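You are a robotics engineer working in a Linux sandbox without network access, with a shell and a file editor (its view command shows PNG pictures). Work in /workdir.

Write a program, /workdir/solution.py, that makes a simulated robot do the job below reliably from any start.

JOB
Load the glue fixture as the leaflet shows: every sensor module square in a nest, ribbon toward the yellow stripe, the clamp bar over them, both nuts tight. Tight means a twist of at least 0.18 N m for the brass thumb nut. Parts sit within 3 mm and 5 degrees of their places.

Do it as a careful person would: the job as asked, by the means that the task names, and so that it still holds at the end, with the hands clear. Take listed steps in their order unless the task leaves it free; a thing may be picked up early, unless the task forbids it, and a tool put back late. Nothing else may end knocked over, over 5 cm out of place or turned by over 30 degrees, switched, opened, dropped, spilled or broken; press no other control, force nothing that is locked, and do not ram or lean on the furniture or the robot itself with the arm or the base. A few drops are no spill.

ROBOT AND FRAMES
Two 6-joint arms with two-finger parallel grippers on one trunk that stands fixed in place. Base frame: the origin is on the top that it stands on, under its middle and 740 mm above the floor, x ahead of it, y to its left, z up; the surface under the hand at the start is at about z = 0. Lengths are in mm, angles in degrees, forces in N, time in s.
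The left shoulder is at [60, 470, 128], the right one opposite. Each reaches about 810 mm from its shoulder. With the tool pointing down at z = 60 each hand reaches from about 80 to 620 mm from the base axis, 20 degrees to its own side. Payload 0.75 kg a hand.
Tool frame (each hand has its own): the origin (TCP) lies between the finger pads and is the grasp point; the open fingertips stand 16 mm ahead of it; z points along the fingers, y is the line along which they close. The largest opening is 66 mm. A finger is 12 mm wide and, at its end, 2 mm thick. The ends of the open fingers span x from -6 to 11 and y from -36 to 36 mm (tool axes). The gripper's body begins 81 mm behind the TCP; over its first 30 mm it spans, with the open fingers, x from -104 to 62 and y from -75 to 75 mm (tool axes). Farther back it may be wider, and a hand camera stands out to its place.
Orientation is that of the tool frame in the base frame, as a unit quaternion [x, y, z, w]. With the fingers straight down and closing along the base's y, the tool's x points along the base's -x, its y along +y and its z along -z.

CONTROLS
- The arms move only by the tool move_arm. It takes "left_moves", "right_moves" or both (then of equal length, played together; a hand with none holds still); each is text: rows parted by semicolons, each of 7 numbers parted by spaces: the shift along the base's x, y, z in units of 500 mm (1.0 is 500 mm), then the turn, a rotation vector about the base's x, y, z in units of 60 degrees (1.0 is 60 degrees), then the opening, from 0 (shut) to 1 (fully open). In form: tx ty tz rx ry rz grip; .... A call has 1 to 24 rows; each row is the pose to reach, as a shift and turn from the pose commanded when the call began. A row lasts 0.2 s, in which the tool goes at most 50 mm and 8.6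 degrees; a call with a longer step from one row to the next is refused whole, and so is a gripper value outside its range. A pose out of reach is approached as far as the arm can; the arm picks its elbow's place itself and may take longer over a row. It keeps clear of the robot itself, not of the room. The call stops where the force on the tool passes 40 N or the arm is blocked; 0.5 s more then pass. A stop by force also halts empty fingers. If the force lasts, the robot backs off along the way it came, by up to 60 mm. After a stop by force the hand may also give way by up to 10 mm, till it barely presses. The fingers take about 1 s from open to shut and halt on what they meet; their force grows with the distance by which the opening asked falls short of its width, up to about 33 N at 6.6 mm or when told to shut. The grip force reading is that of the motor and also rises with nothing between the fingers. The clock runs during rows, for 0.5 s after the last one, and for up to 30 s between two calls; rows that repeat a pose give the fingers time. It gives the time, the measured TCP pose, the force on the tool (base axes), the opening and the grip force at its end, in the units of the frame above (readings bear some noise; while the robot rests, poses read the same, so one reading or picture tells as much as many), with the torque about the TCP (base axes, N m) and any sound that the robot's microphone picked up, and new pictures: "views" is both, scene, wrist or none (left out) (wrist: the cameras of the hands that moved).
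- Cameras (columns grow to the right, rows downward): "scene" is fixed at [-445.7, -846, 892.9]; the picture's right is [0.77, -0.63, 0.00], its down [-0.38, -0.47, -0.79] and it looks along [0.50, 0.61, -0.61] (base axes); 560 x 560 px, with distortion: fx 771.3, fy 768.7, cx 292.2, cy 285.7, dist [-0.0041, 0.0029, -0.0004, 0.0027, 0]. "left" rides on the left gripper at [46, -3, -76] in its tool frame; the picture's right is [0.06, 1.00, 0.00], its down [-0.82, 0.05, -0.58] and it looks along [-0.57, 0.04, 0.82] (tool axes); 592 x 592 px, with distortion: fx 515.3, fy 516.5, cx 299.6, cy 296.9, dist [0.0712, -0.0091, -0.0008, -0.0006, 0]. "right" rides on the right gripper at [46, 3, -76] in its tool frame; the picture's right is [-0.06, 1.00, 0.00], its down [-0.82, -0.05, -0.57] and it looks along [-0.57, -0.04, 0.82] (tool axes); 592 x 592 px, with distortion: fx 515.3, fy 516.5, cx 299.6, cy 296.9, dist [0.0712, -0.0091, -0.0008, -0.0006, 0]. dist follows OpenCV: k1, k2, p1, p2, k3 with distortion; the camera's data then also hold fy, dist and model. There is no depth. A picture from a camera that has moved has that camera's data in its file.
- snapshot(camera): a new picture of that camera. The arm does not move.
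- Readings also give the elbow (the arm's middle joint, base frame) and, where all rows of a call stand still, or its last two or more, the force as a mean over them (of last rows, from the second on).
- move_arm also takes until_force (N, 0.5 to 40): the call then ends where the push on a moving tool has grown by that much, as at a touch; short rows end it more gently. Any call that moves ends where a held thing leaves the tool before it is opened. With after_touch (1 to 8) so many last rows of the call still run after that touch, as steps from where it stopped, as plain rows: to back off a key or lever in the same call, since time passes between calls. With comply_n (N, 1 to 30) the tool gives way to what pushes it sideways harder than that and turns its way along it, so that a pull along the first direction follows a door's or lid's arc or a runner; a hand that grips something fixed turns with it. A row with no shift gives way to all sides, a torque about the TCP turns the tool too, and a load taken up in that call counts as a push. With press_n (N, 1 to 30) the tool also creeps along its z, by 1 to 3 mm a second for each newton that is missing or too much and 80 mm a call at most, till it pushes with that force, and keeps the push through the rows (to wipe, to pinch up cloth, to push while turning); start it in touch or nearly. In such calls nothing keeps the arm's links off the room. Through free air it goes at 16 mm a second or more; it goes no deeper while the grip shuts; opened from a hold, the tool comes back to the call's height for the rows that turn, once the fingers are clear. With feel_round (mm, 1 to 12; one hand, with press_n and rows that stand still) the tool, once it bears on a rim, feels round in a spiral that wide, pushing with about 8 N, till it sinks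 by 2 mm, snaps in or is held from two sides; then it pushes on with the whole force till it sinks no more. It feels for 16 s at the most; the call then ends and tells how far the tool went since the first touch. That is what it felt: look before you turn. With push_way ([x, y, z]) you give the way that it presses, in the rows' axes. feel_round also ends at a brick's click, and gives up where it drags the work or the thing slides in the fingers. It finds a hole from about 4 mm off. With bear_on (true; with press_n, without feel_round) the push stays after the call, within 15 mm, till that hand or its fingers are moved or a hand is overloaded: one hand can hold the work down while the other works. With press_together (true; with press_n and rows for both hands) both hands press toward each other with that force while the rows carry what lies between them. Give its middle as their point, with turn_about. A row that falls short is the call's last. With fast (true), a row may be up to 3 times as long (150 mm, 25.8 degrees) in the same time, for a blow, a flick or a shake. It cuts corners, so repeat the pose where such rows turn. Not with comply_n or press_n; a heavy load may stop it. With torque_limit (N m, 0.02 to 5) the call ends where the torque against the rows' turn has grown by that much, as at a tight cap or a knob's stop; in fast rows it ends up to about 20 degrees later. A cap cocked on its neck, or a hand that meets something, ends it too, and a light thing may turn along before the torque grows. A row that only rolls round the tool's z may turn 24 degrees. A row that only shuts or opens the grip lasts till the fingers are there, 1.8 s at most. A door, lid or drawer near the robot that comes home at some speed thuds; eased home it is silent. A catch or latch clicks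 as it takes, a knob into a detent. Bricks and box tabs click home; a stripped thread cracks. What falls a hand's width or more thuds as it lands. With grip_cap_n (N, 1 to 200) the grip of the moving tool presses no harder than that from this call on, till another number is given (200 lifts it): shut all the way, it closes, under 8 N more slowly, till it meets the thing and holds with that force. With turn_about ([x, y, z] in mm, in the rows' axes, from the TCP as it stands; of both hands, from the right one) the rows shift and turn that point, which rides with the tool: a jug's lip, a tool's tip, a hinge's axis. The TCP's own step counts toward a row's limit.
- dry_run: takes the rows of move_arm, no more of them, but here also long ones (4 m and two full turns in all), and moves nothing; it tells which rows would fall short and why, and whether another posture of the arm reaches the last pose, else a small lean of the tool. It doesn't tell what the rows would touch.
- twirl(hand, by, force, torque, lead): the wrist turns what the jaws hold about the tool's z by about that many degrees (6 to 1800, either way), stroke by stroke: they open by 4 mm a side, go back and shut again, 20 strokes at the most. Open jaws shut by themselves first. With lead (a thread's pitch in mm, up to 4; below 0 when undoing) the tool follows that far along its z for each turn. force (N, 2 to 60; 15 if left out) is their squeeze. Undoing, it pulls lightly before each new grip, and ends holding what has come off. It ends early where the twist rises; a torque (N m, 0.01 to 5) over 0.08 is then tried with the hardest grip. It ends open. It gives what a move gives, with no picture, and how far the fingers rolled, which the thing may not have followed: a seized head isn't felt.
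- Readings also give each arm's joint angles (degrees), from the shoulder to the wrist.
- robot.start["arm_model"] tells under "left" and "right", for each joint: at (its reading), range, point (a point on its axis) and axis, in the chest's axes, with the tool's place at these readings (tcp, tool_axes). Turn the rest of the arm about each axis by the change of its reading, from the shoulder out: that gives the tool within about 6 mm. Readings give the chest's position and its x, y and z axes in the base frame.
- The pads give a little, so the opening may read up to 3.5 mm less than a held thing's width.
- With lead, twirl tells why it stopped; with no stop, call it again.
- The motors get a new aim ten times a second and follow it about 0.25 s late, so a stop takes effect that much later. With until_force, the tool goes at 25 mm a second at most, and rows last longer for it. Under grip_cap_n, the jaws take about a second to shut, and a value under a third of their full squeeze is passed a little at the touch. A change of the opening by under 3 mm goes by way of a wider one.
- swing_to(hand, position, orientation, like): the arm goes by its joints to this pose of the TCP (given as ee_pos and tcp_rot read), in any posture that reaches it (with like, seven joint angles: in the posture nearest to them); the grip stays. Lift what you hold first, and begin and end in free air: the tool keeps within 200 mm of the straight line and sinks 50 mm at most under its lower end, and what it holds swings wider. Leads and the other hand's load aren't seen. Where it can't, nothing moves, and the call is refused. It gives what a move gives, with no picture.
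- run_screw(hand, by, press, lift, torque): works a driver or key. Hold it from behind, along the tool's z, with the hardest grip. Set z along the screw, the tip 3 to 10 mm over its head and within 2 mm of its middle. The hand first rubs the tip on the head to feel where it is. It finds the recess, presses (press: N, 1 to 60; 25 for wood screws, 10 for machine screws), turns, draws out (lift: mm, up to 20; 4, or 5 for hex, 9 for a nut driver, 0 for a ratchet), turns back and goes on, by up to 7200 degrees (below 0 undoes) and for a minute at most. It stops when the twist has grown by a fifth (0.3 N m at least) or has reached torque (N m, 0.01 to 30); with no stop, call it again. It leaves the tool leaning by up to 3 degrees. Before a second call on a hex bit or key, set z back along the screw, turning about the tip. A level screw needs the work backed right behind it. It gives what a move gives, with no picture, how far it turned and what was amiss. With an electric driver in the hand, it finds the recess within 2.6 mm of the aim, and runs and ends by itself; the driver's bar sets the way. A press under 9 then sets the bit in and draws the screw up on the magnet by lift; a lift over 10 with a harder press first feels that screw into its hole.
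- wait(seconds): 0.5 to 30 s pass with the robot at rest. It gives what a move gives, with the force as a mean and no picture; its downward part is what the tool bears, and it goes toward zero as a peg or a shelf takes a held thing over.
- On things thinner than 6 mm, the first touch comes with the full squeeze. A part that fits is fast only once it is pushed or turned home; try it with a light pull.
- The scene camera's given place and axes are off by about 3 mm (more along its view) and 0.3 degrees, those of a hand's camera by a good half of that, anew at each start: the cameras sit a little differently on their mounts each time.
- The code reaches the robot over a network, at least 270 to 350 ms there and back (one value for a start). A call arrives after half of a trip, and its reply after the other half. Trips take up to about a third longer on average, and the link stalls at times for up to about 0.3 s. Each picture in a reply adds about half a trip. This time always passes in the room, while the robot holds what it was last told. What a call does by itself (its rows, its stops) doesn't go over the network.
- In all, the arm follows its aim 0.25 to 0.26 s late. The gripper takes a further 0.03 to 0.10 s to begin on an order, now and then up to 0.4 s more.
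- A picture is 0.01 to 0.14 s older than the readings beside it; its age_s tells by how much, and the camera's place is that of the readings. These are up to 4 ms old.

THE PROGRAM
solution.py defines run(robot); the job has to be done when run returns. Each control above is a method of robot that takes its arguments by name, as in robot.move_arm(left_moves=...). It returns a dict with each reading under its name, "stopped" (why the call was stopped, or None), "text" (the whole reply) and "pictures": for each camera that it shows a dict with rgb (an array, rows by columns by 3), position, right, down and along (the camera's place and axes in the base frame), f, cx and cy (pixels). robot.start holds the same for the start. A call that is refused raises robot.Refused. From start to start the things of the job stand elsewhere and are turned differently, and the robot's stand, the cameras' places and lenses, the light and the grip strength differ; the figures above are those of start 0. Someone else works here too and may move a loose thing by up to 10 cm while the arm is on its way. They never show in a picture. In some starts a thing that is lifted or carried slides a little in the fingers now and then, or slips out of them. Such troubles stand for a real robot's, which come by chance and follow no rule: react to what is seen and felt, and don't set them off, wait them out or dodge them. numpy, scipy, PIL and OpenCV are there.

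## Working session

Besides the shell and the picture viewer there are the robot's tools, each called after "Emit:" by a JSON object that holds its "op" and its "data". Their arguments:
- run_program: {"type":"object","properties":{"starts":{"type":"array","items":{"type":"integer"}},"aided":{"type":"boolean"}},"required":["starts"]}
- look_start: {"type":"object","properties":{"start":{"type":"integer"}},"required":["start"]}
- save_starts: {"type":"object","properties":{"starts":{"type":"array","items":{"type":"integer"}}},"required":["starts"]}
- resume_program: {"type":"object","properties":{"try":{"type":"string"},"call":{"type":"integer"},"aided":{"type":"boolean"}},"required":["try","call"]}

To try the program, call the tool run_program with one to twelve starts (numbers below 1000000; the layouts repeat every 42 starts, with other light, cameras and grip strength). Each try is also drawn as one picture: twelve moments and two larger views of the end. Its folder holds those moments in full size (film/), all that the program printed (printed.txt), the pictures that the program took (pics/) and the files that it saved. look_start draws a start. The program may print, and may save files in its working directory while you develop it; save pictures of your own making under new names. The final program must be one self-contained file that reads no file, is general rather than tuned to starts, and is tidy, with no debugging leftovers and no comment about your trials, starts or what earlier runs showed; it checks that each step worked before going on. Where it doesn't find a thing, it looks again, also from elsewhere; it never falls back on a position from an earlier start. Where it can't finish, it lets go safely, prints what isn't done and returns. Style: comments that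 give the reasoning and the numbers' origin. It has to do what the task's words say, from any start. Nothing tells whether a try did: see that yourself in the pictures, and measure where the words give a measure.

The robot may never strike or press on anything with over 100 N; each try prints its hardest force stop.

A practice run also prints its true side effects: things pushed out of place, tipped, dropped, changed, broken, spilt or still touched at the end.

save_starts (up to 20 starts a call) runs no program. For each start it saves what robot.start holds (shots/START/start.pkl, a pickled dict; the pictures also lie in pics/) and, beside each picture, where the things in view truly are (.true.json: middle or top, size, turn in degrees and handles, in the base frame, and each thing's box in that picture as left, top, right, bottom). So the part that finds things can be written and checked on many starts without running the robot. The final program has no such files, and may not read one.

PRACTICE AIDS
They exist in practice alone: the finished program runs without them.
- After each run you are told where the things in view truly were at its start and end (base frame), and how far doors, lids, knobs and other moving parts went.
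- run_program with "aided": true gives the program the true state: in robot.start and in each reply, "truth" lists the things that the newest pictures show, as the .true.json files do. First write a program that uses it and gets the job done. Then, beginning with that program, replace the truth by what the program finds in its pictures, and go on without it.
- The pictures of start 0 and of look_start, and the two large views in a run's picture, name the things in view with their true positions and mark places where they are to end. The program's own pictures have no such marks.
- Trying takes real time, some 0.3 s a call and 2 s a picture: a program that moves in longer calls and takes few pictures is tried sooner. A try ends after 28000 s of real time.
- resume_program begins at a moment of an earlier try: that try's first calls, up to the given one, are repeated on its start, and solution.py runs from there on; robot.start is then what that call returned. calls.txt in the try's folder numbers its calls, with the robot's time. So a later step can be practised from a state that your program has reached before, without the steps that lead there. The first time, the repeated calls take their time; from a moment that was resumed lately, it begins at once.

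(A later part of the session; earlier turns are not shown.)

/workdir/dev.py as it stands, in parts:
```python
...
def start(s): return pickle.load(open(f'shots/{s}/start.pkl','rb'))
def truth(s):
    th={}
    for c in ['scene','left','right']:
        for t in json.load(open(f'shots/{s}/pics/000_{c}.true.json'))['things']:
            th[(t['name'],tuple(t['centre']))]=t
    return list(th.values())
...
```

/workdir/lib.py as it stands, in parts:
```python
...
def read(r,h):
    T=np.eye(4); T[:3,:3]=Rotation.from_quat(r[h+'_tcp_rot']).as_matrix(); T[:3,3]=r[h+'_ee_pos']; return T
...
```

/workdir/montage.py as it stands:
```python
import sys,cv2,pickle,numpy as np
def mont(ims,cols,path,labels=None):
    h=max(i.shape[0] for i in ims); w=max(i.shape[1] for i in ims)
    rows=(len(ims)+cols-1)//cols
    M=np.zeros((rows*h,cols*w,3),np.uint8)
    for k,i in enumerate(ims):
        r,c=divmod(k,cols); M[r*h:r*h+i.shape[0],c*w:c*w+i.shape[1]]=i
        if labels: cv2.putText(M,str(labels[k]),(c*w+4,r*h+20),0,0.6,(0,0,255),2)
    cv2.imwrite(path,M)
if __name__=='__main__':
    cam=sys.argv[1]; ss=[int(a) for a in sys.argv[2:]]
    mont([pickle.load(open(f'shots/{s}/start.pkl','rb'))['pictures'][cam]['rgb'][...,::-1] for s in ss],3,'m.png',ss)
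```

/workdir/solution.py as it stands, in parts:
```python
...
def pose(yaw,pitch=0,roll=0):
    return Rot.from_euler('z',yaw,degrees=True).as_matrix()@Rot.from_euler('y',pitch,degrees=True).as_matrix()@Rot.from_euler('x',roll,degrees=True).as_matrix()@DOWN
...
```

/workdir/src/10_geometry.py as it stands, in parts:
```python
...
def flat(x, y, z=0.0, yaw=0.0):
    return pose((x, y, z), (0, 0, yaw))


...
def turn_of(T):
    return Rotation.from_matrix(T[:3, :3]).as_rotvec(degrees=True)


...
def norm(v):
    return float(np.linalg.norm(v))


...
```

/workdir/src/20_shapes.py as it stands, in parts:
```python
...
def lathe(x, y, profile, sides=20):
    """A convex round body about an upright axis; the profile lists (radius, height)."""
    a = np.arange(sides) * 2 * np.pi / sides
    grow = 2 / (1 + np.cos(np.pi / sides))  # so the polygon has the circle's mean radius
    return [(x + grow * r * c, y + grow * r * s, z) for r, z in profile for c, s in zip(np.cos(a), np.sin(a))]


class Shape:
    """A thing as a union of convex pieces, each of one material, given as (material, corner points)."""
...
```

View /workdir/m.png

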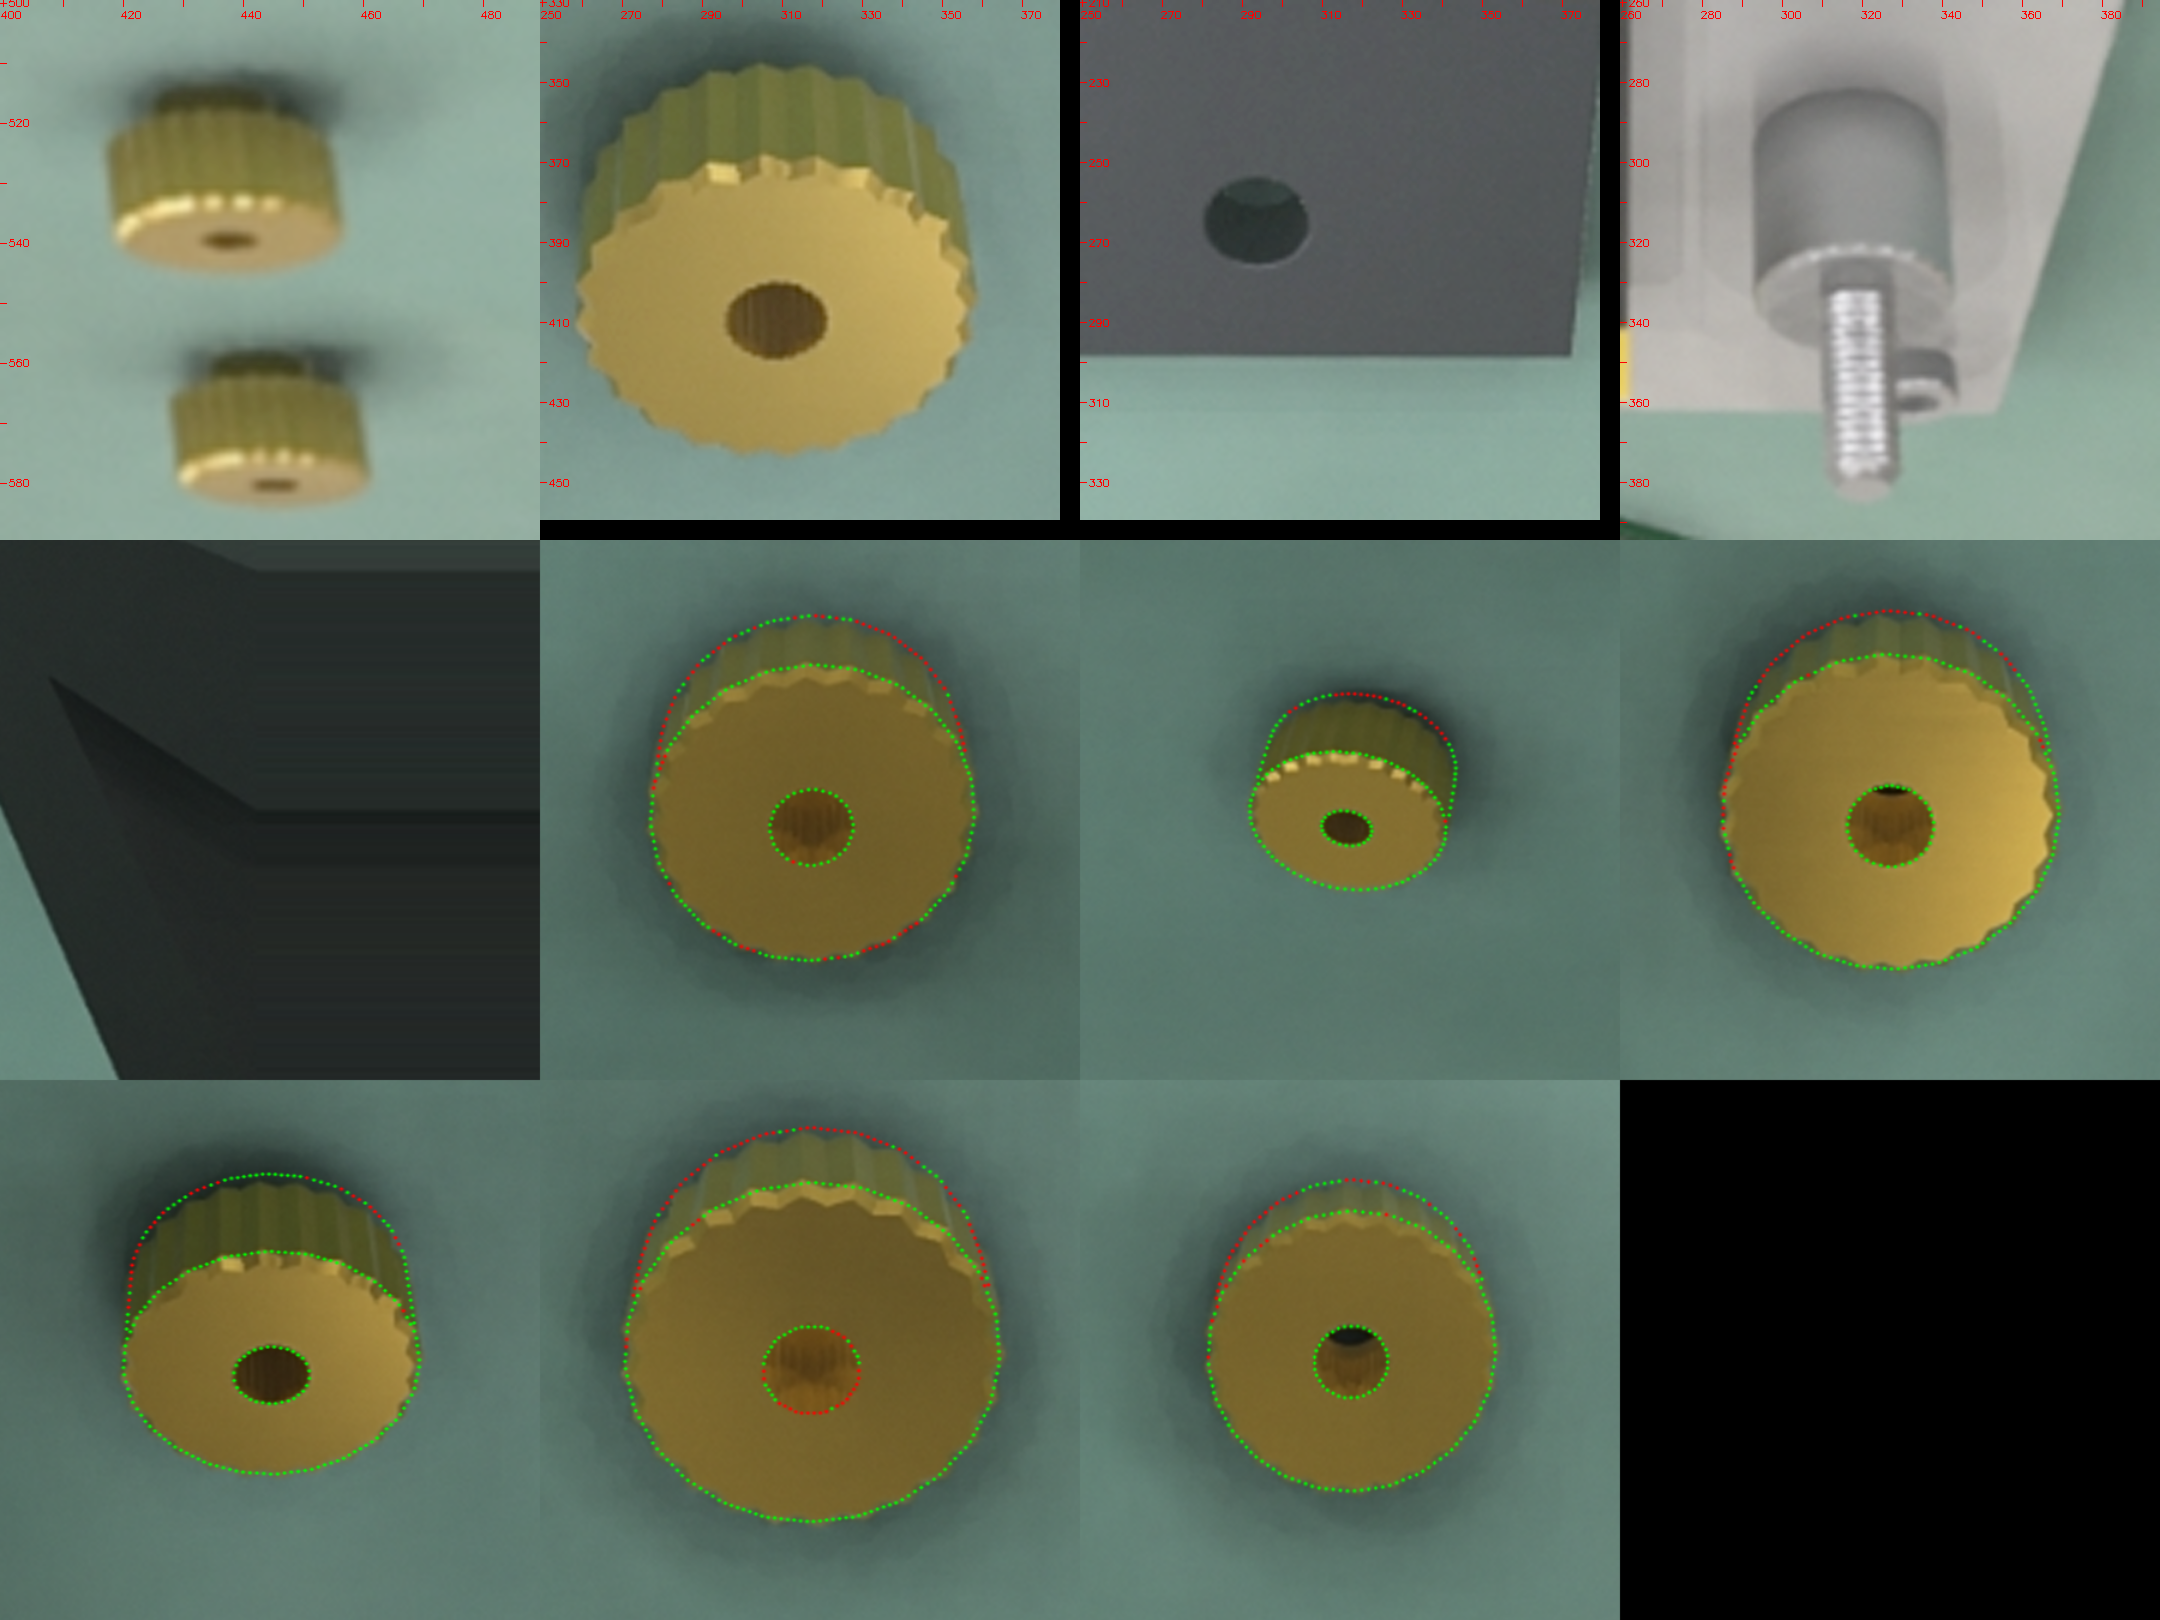

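```bash
cd /workdir; cat > src/25_models.py <<'E'


# The dimensions below were measured from camera pictures of the parts, to about 0.2 mm.
# Fixture frame: origin under the plate's middle, x toward the yellow stripe, y along the row of nests.
NEST_YS, NEST_FLOOR, RIM_TOP = (75, 25, -25, -75), 16.0, 20.3
STUD_YS, COLLAR_TOP, STUD_TOP = (118, -118), 28.0, 44.0
BAR_THICK = 8.0


def fixture_shape():
    pieces = [("steel side", box(-47.4, 47.4, -137.3, 137.3, 0, 11.3)),
              ("steel", box(-47.4, 47.4, -137.3, 137.3, 11.3, 12.1)),
              ("mat", box(-24.85, 24.85, -99.85, 99.85, 12.1, NEST_FLOOR)),
              ("stripe", box(29.1, 44.9, -99.85, 99.85, 12.1, 12.3))]
    # A rim's section (outward, up): a low wall with a flared lead-in.
    section = [(0, NEST_FLOOR), (0, 18.7), (1.9, RIM_TOP), (2.87, 19.45), (2, NEST_FLOOR)]
    for y in NEST_YS:
        for s in (-1, 1):
            pieces.append(("rim", [(s * (17.8 + o), y + e * 14.4, z) for o, z in section for e in (-1, 1)]))
            pieces.append(("rim", [(e * 20.5, y + s * (11.8 + o), z) for o, z in section for e in (-1, 1)]))
    for y in STUD_YS:
        pieces += [("steel side", lathe(0, y, [(7.9, 12.1), (7.9, COLLAR_TOP - 0.6)])),
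                   ("steel", lathe(0, y, [(7.9, COLLAR_TOP - 0.6), (7.3, COLLAR_TOP)])),
                   ("steel", lathe(0, y, [(3, COLLAR_TOP), (3, STUD_TOP - 0.7), (2.3, STUD_TOP)], 12))]
    return Shape(pieces)


def module_shape():
    """Origin under the middle, x toward the ribbon: a seated module has the fixture's axes."""
    def ring(a, b, z):
        return [(i * x, j * y, z) for x, y in ((a, b - 0.6), (a - 0.6, b)) for i in (-1, 1) for j in (-1, 1)]
    return Shape([("board", box(-16.9, 16.9, -10.9, 10.9, 0, 2.9)),
                  ("housing", ring(16.25, 10.15, 2.9) + ring(16.25, 10.15, 10.8) + ring(15.75, 9.65, 11.3)),
                  ("board", box(-15.2, -5.6, -9, -0.75, 11.3, 11.6)),
                  ("housing", lathe(3.5, 0, [(8.1, 11.3), (8.1, 16.4)])),
                  ("lens", lathe(3.5, 0, [(7.3, 16.4), (5, 17.5)])),
                  ("lens", lathe(3.5, 0, [(5, 17.5), (5, 25.6)])),
                  ("chip", box(12.35, 15.9, -1, 6.8, 11.3, 12.3)),
                  ("plug", box(13.35, 14.9, 0.4, 5.5, 12.3, 13.5)),
                  ("ribbon", [(x + t, y, z) for x, z in ((13, 13.5), (10, 27)) for t in (0, 0.5) for y in (1, 4.6)])])


def bar_shape():
    """Origin under the middle, x toward the yellow edge: the fitted bar has the fixture's axes."""
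    ys = [-129.8] + [y + s * 9.8 for y in NEST_YS[::-1] for s in (-1, 1)] + [129.8]
    pieces = [("stripe", box(18.2, 22.5, -100, 100, BAR_THICK, BAR_THICK + 0.2))]
    for material, z0, z1 in (("bar side", 0, BAR_THICK - 0.3), ("bar", BAR_THICK - 0.3, BAR_THICK)):
        pieces += [(material, box(-22.9, -5.9, -129.8, 129.8, z0, z1)),
                   (material, box(17.1, 22.9, -129.8, 129.8, z0, z1))]
        pieces += [(material, box(-5.9, 17.1, a, b, z0, z1)) for a, b in zip(ys[::2], ys[1::2])]
    pieces += [("bar side", lathe(0, y, [(3.6, BAR_THICK), (3.6, BAR_THICK + 0.05)], 12)) for y in STUD_YS]
    return Shape(pieces)


def nut_shape():
    """Origin under the boss that the knurled disc stands on."""
    return Shape([("brass side", lathe(0, 0, [(7, 0), (7, 5)], 12)),
                  ("brass side", lathe(0, 0, [(12.75, 5), (12.75, 14)], 24)),
                  ("brass", lathe(0, 0, [(12.75, 14), (11.9, 15)], 24)),
                  ("bore", lathe(0, 0, [(3.3, 15), (3.3, 15.05)], 12))])


TIP_Z, TIP_X = 15.7, 3.5  # the middle of the fingertips' edge, in the tool's frame


def finger_shape(opening):
    section = [(8.5, 0, TIP_Z), (-1.5, 0, TIP_Z), (8.5, 1.6, TIP_Z), (-1.5, 1.6, TIP_Z),
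               (-24.8, 6.3, -50), (22, 6.3, -50), (23, 25, -50), (-24.8, 25, -50)]
    return Shape([("finger", [(x, s * (opening / 2 + y), z) for x, y, z in section]) for s in (-1, 1)])


FIXTURE, MODULE, BAR, NUT = fixture_shape(), module_shape(), bar_shape(), nut_shape()
E
cat > src/35_kinematics.py <<'E'


# ---------------------------------------------------------------- kinematics
# Joints: waist, shoulder, elbow, forearm roll, wrist pitch, wrist roll. Lengths and ranges are those of
# robot.start["arm_model"]. `side` is +1 for the left arm and -1 for the right, its mirror image.
SHOULDER = np.array([60.0, 470.0, 128.0])
UPPER_ARM, FOREARM, HAND = (60.0, 0.0, 300.0), 300.0, 200.0
JOINT_LOW = np.array([-175, -104, 2, -175, -105, -175.0])
JOINT_HIGH = np.array([175, 70, 178, 175, 126, 175.0])
DOWN = pose(turn=(0, 180, 0))  # fingers down, closing along y, the camera on the -x side
FLANGE = pose(turn=(0, 90, 0))  # from the wrist's axes to the tool's


def about(axis, angle, shift=(0, 0, 0)):
    c, s = np.cos(np.radians(angle)), np.sin(np.radians(angle))
    i, j = (axis + 1) % 3, (axis + 2) % 3
    T = np.eye(4)
    T[i, i], T[i, j], T[j, i], T[j, j] = c, -s, s, c
    T[:3, 3] = shift
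    return T


def elbow_frame(side, q):
    return about(2, -side * q[0], SHOULDER * (1, side, 1)) @ about(1, q[1]) @ about(1, q[2] - 90, UPPER_ARM)


def forward(side, q):
    wrist = about(0, -side * q[3], (FOREARM, 0, 0)) @ about(1, q[4]) @ about(0, -side * q[5])
    return elbow_frame(side, q) @ wrist @ about(1, 90, (HAND, 0, 0))


def inverse(side, T):
    """The joint angles (elbow up, wrist bent down) for a tool pose, or None where the arm is too short."""
    x, y, z = T[:3, 3] - HAND * T[:3, 2] - SHOULDER * (1, side, 1)
    upper, bend = norm(UPPER_ARM), np.degrees(np.arctan2(UPPER_ARM[0], UPPER_ARM[2]))
    cosine = (x * x + y * y + z * z - upper ** 2 - FOREARM ** 2) / (2 * upper * FOREARM)
    if abs(cosine) >= 1:
        return None
    fold = np.arccos(cosine)
    lean = np.arctan2(np.hypot(x, y), z) - np.arctan2(FOREARM * np.sin(fold), upper + FOREARM * cosine)
    q = [-side * np.degrees(np.arctan2(y, x)), np.degrees(lean) - bend, np.degrees(fold) + bend]
    R = elbow_frame(side, q)[:3, :3].T @ T[:3, :3] @ FLANGE[:3, :3].T
    a, b, c = np.degrees([np.arctan2(R[1, 0], -R[2, 0]), np.arccos(np.clip(R[0, 0], -1, 1)),
                          np.arctan2(R[0, 1], R[0, 2])])
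    return np.array(q + [-side * a, b, -side * c])


def difference(A, B):
    """Shift and turn, in base axes, from pose B to pose A."""
    return np.r_[A[:3, 3] - B[:3, 3], turn_of(A @ inv(B))]
E
cat > exp_survey.py <<'E'

import pickle
DEAD = np.array([0.25, 0.6, 0.5, 0.3, 0.25, 0.05])
class Arm:
    def __init__(s, robot, name, log):
        s.robot, s.name, s.side, s.log = robot, name, 1 if name=='left' else -1, log
        s.play=np.zeros(6); s.grip=1; s.take(robot.start); s.cmd=s.read.copy()
    def take(s, r):
        s.read=np.eye(4); s.read[:3,:3]=Rotation.from_quat(r[s.name+'_tcp_rot']).as_matrix(); s.read[:3,3]=r[s.name+'_ee_pos']
        s.q=inverse(s.side,s.read)
    def play_rows(s, qs, tag='', views=None, hold=0):
        rows=[]; last=s.q.copy(); lead=s.play.copy()
        for q in qs:
            mv=np.abs(q-last)>0.03
            lead=np.where(mv,np.sign(q-last)*DEAD,lead); last=np.where(mv,q,last)
            d=difference(forward(s.side,q+lead-s.play),s.read)
            rows.append(np.r_[d[:3]/500,d[3:]/60,s.grip])
        rows+=rows[-1:]*hold
        kw={'views':views} if views else {}
        r=s.robot.move_arm(**{s.name+'_moves':';'.join(' '.join('%.5f'%v for v in x) for x in rows)},**kw)
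        q0=s.q; sent=q+lead-s.play-q0; s.take(r); moved=s.q-q0
        s.cmd[:3,3]+=d[:3]; s.cmd[:3,:3]=pose(turn=d[3:])[:3,:3]@s.cmd[:3,:3]
        s.play=np.where((np.abs(moved)>0.15)&(moved*lead>0)|(np.abs(moved)>2),lead,np.clip(s.play+sent-moved,-DEAD,DEAD))
        r.update(hand=s.name,tag=tag,cmd=s.cmd.copy(),goal=q,q=s.q,lead=lead,play=s.play.copy(),sent=sent); s.log.append(r)
        if r['stopped']: print(r['text'])
        return r
    def go(s,T,**kw):
        d=difference(T,s.read); n=int(max(norm(d[:3])/36,norm(d[3:])/6))+1
        ts=list(np.arange(1,n+1)/n)
        if n>1: ts=ts[:-1]+[1-.4/n,1-.1/n,1]
        qs=[]
        for t in ts:
            U=pose(turn=d[3:]*t)@s.read; U[:3,3]=s.read[:3,3]+d[:3]*t; qs.append(inverse(s.side,U))
        while len(qs)>22: s.play_rows(qs[:20]); qs=qs[20:]
        return s.play_rows(qs,**kw)
    def settle(s,T,n=4,tag=''):
        out=[]
        for k in range(n):
            s.go(T,tag=tag+str(k)); e=difference(s.read,T); out.append(e[:3].round(1).tolist()+[round(e[5],1)])
        print(s.name,tag,out)
def tool(x,y,z,yaw=0,pitch=0): return flat(x,y,z,yaw)@pose(turn=(0,pitch,0))@DOWN
def run(robot):
    log=[robot.start]; arms=[Arm(robot,h,log) for h in('left','right')]
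    m=[t['centre'] for t in robot.start['truth'] if t['name']=='sensor module' and t['centre'][2]>25][0]
    fx,fy=m[0]-2,m[1]+26
    for a in arms:
        s=a.side
        for p in [(270,130,310,0,25),(100,140,310,0,30),(130,460,310,0,30),(290,450,310,0,25)]:
            a.go(tool(p[0],s*p[1],*p[2:]),views='wrist',tag='survey',hold=1)
    r=robot.snapshot(camera='scene'); r['tag']='scene'; log.append(r)
    a=arms[0 if fy>0 else 1]; s=a.side; y=fy+s*75
    a.go(tool(fx-30,y,150,0,10),views='wrist',tag='fix',hold=1)
    a.settle(tool(fx,y,80),3,tag='far')
    rng=np.random.default_rng(0)
    for k in range(3): a.settle(tool(*(np.array([fx,y,72])+rng.normal(0,1.5,3))),3,tag='small')
    a.go(tool(fx,y,65),views='wrist',tag='fix',hold=1)
    a.go(tool(fx,y,75,90*s),views='wrist',tag='fix',hold=1)
    pickle.dump(log,open('log.pkl','wb'))
E
cat src/[1-3]*.py exp_survey.py > solution.py; python3 - <<'E'
from lib import *
for s in (1,-1):
    q=np.array([40,20,90,30,70,-100.]); print(inverse(s,forward(s,q)))
r=start(0)
for h,s in(('left',1),('right',-1)): print(inverse(s,read(r,h)),r[h+'_joint angles'])
for k in range(42):
    r=start(k); l=[t for t in truth(k) if t['name']=='leaflet']; print(k,r['left_ee_pos'],r['right_ee_pos'],l and l[0]['centre'])
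E
```

```text
[  40.   20.   90.   30.   70. -100.]
[  40.   20.   90.   30.   70. -100.]
[49.85  4.05 80.71 -0.01 96.13 49.51] [49.9, 4.1, 0.0, 80.6, 0.0, 96.2, 49.6]
[ 54.28  29.49  48.03  -0.01 103.47  54.05] [54.3, 29.7, 0.0, 47.8, 0.1, 103.6, 54.1]
0 [302.9, 182.1, 250.4] [345.7, -72.7, 224.5] [580.0, 61.0, 133.0]
1 [358.2, 317.1, 288.0] [344.0, -80.0, 224.7] [532.0, 80.0, 133.0]
2 [348.9, 50.3, 224.7] [352.5, -289.1, 227.0] [570.0, -10.0, 133.0]
3 [337.4, 102.0, 225.2] [313.4, -161.9, 226.4] [495.0, 200.0, 133.0]
4 [279.3, 71.2, 271.3] [352.0, -223.7, 226.0] [527.0, -8.0, 133.0]
5 [396.2, 469.3, 241.9] [367.5, -398.5, 247.4] [539.0, -131.0, 133.0]
6 [360.2, 211.2, 226.1] [331.9, -118.1, 225.6] [495.0, 21.0, 133.0]
7 [292.9, 198.3, 288.0] [345.9, -71.3, 224.7] [546.0, -61.0, 133.0]
8 [338.8, 97.1, 225.5] [296.6, -192.3, 294.6] [496.0, -37.0, 133.0]
9 [395.7, 469.5, 203.6] [271.9, -408.1, 321.9] []
10 [330.9, 121.1, 225.6] [299.5, -187.5, 289.1] [564.0, -44.0, 133.0]
11 [395.6, 469.6, 203.5] [289.3, -302.2, 352.7] [529.0, -48.0, 133.0]
12 [370.8, 330.8, 286.8] [288.6, -3.2, 227.2] [576.0, 165.0, 133.0]
13 [345.8, 234.2, 226.2] [339.8, -94.1, 224.6] [520.0, 113.0, 133.0]
14 [396.4, 469.8, 247.2] [412.4, -416.2, 252.2] [477.0, -60.0, 133.0]
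15 [331.5, 119.5, 226.1] [291.2, -199.9, 268.4] [584.0, 57.0, 133.0]
16 [396.1, 470.6, 203.7] [276.5, -360.9, 315.0] []
17 [324.6, 137.4, 225.5] [324.6, -138.2, 226.2] [573.0, -1.0, 133.0]
18 [396.7, 470.5, 294.0] [305.0, -350.7, 299.9] [551.0, -251.0, 133.0]
19 [287.9, 17.0, 224.9] [362.4, -375.1, 299.8] [506.0, -145.0, 133.0]
20 [348.2, 55.0, 224.8] [387.4, -287.4, 256.1] [469.0, 2.0, 133.0]
21 [345.0, 70.7, 224.7] [334.0, -293.0, 272.0] [493.0, 47.0, 133.0]
22 [328.4, 128.3, 225.6] [320.2, -147.9, 226.2] [523.0, 52.0, 133.0]
23 [396.3, 469.0, 251.8] [363.0, -457.6, 256.6] []
24 [330.7, 121.6, 225.6] [267.5, -109.2, 280.5] [444.0, 4.0, 133.0]
25 [345.7, 67.0, 224.3] [293.1, -196.9, 292.2] [498.0, -170.0, 133.0]
26 [288.3, 10.0, 224.7] [285.2, -306.3, 306.1] [559.0, -138.0, 133.0]
27 [282.3, 213.4, 315.9] [344.2, -77.3, 224.8] [493.0, 50.0, 133.0]
28 [345.1, 71.3, 224.7] [430.3, -353.0, 226.3] [402.0, 44.0, 133.0]
29 [313.1, 162.4, 226.2] [336.2, -108.3, 226.0] [564.0, 59.0, 133.0]
30 [289.1, -5.0, 213.7] [370.1, -392.2, 271.8] [563.0, -79.0, 133.0]
31 [348.3, 54.8, 224.1] [345.5, -233.7, 227.0] [491.0, 31.0, 133.0]
32 [329.7, 124.9, 226.0] [320.3, -147.5, 225.6] [500.0, -64.0, 133.0]
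33 [350.7, 38.6, 224.3] [354.9, -334.2, 227.1] [505.0, -56.0, 133.0]
34 [318.0, 153.6, 251.2] [333.8, -114.5, 225.7] [574.0, -68.0, 133.0]
35 [340.6, 242.0, 226.2] [287.9, -15.2, 224.6] [575.0, 40.0, 133.0]
36 [293.6, 433.1, 323.8] [395.4, -470.4, 203.3] []
37 [334.5, 110.6, 225.3] [332.2, -253.3, 253.3] [536.0, -17.0, 133.0]
38 [332.9, 116.5, 225.6] [310.8, -168.4, 279.4] [579.0, 59.0, 133.0]
39 [342.7, 80.4, 224.5] [365.6, -199.9, 226.0] [572.0, -28.0, 133.0]
40 [326.6, 133.5, 226.2] [323.4, -140.5, 226.0] [574.0, 114.0, 133.0]
41 [363.1, 205.5, 226.3] [323.8, -138.2, 225.8] [576.0, 88.0, 133.0]
```

```bash
cd /workdir && ls -la . src runs && cat exp_survey.py
```

```text
.:
total 150648
drwxr-xr-x  7 agent agent      4096 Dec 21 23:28 .
drwxr-xr-x 22 root  root       4096 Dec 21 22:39 ..
-rw-r--r--  1 agent agent      2132 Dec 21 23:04 dev.py
-rw-r--r--  1 agent agent      3097 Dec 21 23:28 exp_survey.py
-rw-r--r--  1 agent agent 147761491 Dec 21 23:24 fixcal.pkl
-rw-r--r--  1 agent agent      1398 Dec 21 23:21 kin_dev.py
-rw-r--r--  1 agent agent      3649 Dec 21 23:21 lib.py
-rw-r--r--  1 agent agent   2131587 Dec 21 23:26 m.png
-rw-r--r--  1 agent agent   3234719 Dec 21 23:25 m2.png
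-rw-r--r--  1 agent agent   1013399 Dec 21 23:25 m3.png
-rw-r--r--  1 agent agent      4834 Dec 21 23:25 models_dev.py
-rw-r--r--  1 agent agent       620 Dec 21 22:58 montage.py
drwxr-xr-x  2 agent agent      4096 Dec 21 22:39 pics
drwxr-xr-x  5 agent agent      4096 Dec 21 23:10 runs
drwxr-xr-x 44 agent agent      4096 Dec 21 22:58 shots
-rw-r--r--  1 agent agent     22751 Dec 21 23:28 solution.py
drwxr-xr-x  2 agent agent      4096 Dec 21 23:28 src
drwxr-xr-x  3 agent agent      4096 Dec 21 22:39 start0
-rw-r--r--  1 agent agent       724 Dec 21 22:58 stats.py
-rw-r--r--  1 agent agent       501 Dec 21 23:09 t1.py
-rw-r--r--  1 agent agent       539 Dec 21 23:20 t2.py
-rw-r--r--  1 agent agent       636 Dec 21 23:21 t3.py
-rw-r--r--  1 agent agent      1022 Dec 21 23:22 t4.py
-rw-r--r--  1 agent agent      1137 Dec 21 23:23 t5.py
-rw-r--r--  1 agent agent       930 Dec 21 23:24 t6.py
-rw-r--r--  1 agent agent      1853 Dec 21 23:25 t7.py

runs:
total 20
drwxr-xr-x 5 agent agent 4096 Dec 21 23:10 .
drwxr-xr-x 7 agent agent 4096 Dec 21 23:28 ..
drwxr-xr-x 3 agent agent 4096 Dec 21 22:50 002_start1
drwxr-xr-x 4 agent agent 4096 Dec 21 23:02 005_start0
drwxr-xr-x 4 agent agent 4096 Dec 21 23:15 006_start0

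src:
total 32
drwxr-xr-x 2 agent agent 4096 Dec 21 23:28 .
drwxr-xr-x 7 agent agent 4096 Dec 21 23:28 ..
-rw-r--r-- 1 agent agent 3583 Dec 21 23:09 10_geometry.py
-rw-r--r-- 1 agent agent 3804 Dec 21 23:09 20_shapes.py
-rw-r--r-- 1 agent agent 3973 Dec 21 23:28 25_models.py
-rw-r--r-- 1 agent agent 5992 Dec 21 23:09 30_fitting.py
-rw-r--r-- 1 agent agent 2302 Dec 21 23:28 35_kinematics.py

import pickle
DEAD = np.array([0.25, 0.6, 0.5, 0.3, 0.25, 0.05])
class Arm:
    def __init__(s, robot, name, log):
        s.robot, s.name, s.side, s.log = robot, name, 1 if name=='left' else -1, log
        s.play=np.zeros(6); s.grip=1; s.take(robot.start); s.cmd=s.read.copy()
    def take(s, r):
        s.read=np.eye(4); s.read[:3,:3]=Rotation.from_quat(r[s.name+'_tcp_rot']).as_matrix(); s.read[:3,3]=r[s.name+'_ee_pos']
        s.q=inverse(s.side,s.read)
    def play_rows(s, qs, tag='', views=None, hold=0):
        rows=[]; last=s.q.copy(); lead=s.play.copy()
        for q in qs:
            mv=np.abs(q-last)>0.03
            lead=np.where(mv,np.sign(q-last)*DEAD,lead); last=np.where(mv,q,last)
            d=difference(forward(s.side,q+lead-s.play),s.read)
            rows.append(np.r_[d[:3]/500,d[3:]/60,s.grip])
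        rows+=rows[-1:]*hold
        kw={'views':views} if views else {}
        r=s.robot.move_arm(**{s.name+'_moves':';'.join(' '.join('%.5f'%v for v in x) for x in rows)},**kw)
        q0=s.q; sent=q+lead-s.play-q0; s.take(r); moved=s.q-q0
        s.cmd[:3,3]+=d[:3]; s.cmd[:3,:3]=pose(turn=d[3:])[:3,:3]@s.cmd[:3,:3]
        s.play=np.where((np.abs(moved)>0.15)&(moved*lead>0)|(np.abs(moved)>2),lead,np.clip(s.play+sent-moved,-DEAD,DEAD))
        r.update(hand=s.name,tag=tag,cmd=s.cmd.copy(),goal=q,q=s.q,lead=lead,play=s.play.copy(),sent=sent); s.log.append(r)
        if r['stopped']: print(r['text'])
        return r
    def go(s,T,**kw):
        d=difference(T,s.read); n=int(max(norm(d[:3])/36,norm(d[3:])/6))+1
        ts=list(np.arange(1,n+1)/n)
        if n>1: ts=ts[:-1]+[1-.4/n,1-.1/n,1]
        qs=[]
        for t in ts:
            U=pose(turn=d[3:]*t)@s.read; U[:3,3]=s.read[:3,3]+d[:3]*t; qs.append(inverse(s.side,U))
        while len(qs)>22: s.play_rows(qs[:20]); qs=qs[20:]
        return s.play_rows(qs,**kw)
    def settle(s,T,n=4,tag=''):
        out=[]
        for k in range(n):
            s.go(T,tag=tag+str(k)); e=difference(s.read,T); out.append(e[:3].round(1).tolist()+[round(e[5],1)])
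        print(s.name,tag,out)
def tool(x,y,z,yaw=0,pitch=0): return flat(x,y,z,yaw)@pose(turn=(0,pitch,0))@DOWN
def run(robot):
    log=[robot.start]; arms=[Arm(robot,h,log) for h in('left','right')]
    m=[t['centre'] for t in robot.start['truth'] if t['name']=='sensor module' and t['centre'][2]>25][0]
    fx,fy=m[0]-2,m[1]+26
    for a in arms:
        s=a.side
        for p in [(270,130,310,0,25),(100,140,310,0,30),(130,460,310,0,30),(290,450,310,0,25)]:
            a.go(tool(p[0],s*p[1],*p[2:]),views='wrist',tag='survey',hold=1)
    r=robot.snapshot(camera='scene'); r['tag']='scene'; log.append(r)
    a=arms[0 if fy>0 else 1]; s=a.side; y=fy+s*75
    a.go(tool(fx-30,y,150,0,10),views='wrist',tag='fix',hold=1)
    a.settle(tool(fx,y,80),3,tag='far')
    rng=np.random.default_rng(0)
    for k in range(3): a.settle(tool(*(np.array([fx,y,72])+rng.normal(0,1.5,3))),3,tag='small')
    a.go(tool(fx,y,65),views='wrist',tag='fix',hold=1)
    a.go(tool(fx,y,75,90*s),views='wrist',tag='fix',hold=1)
    pickle.dump(log,open('log.pkl','wb'))
```

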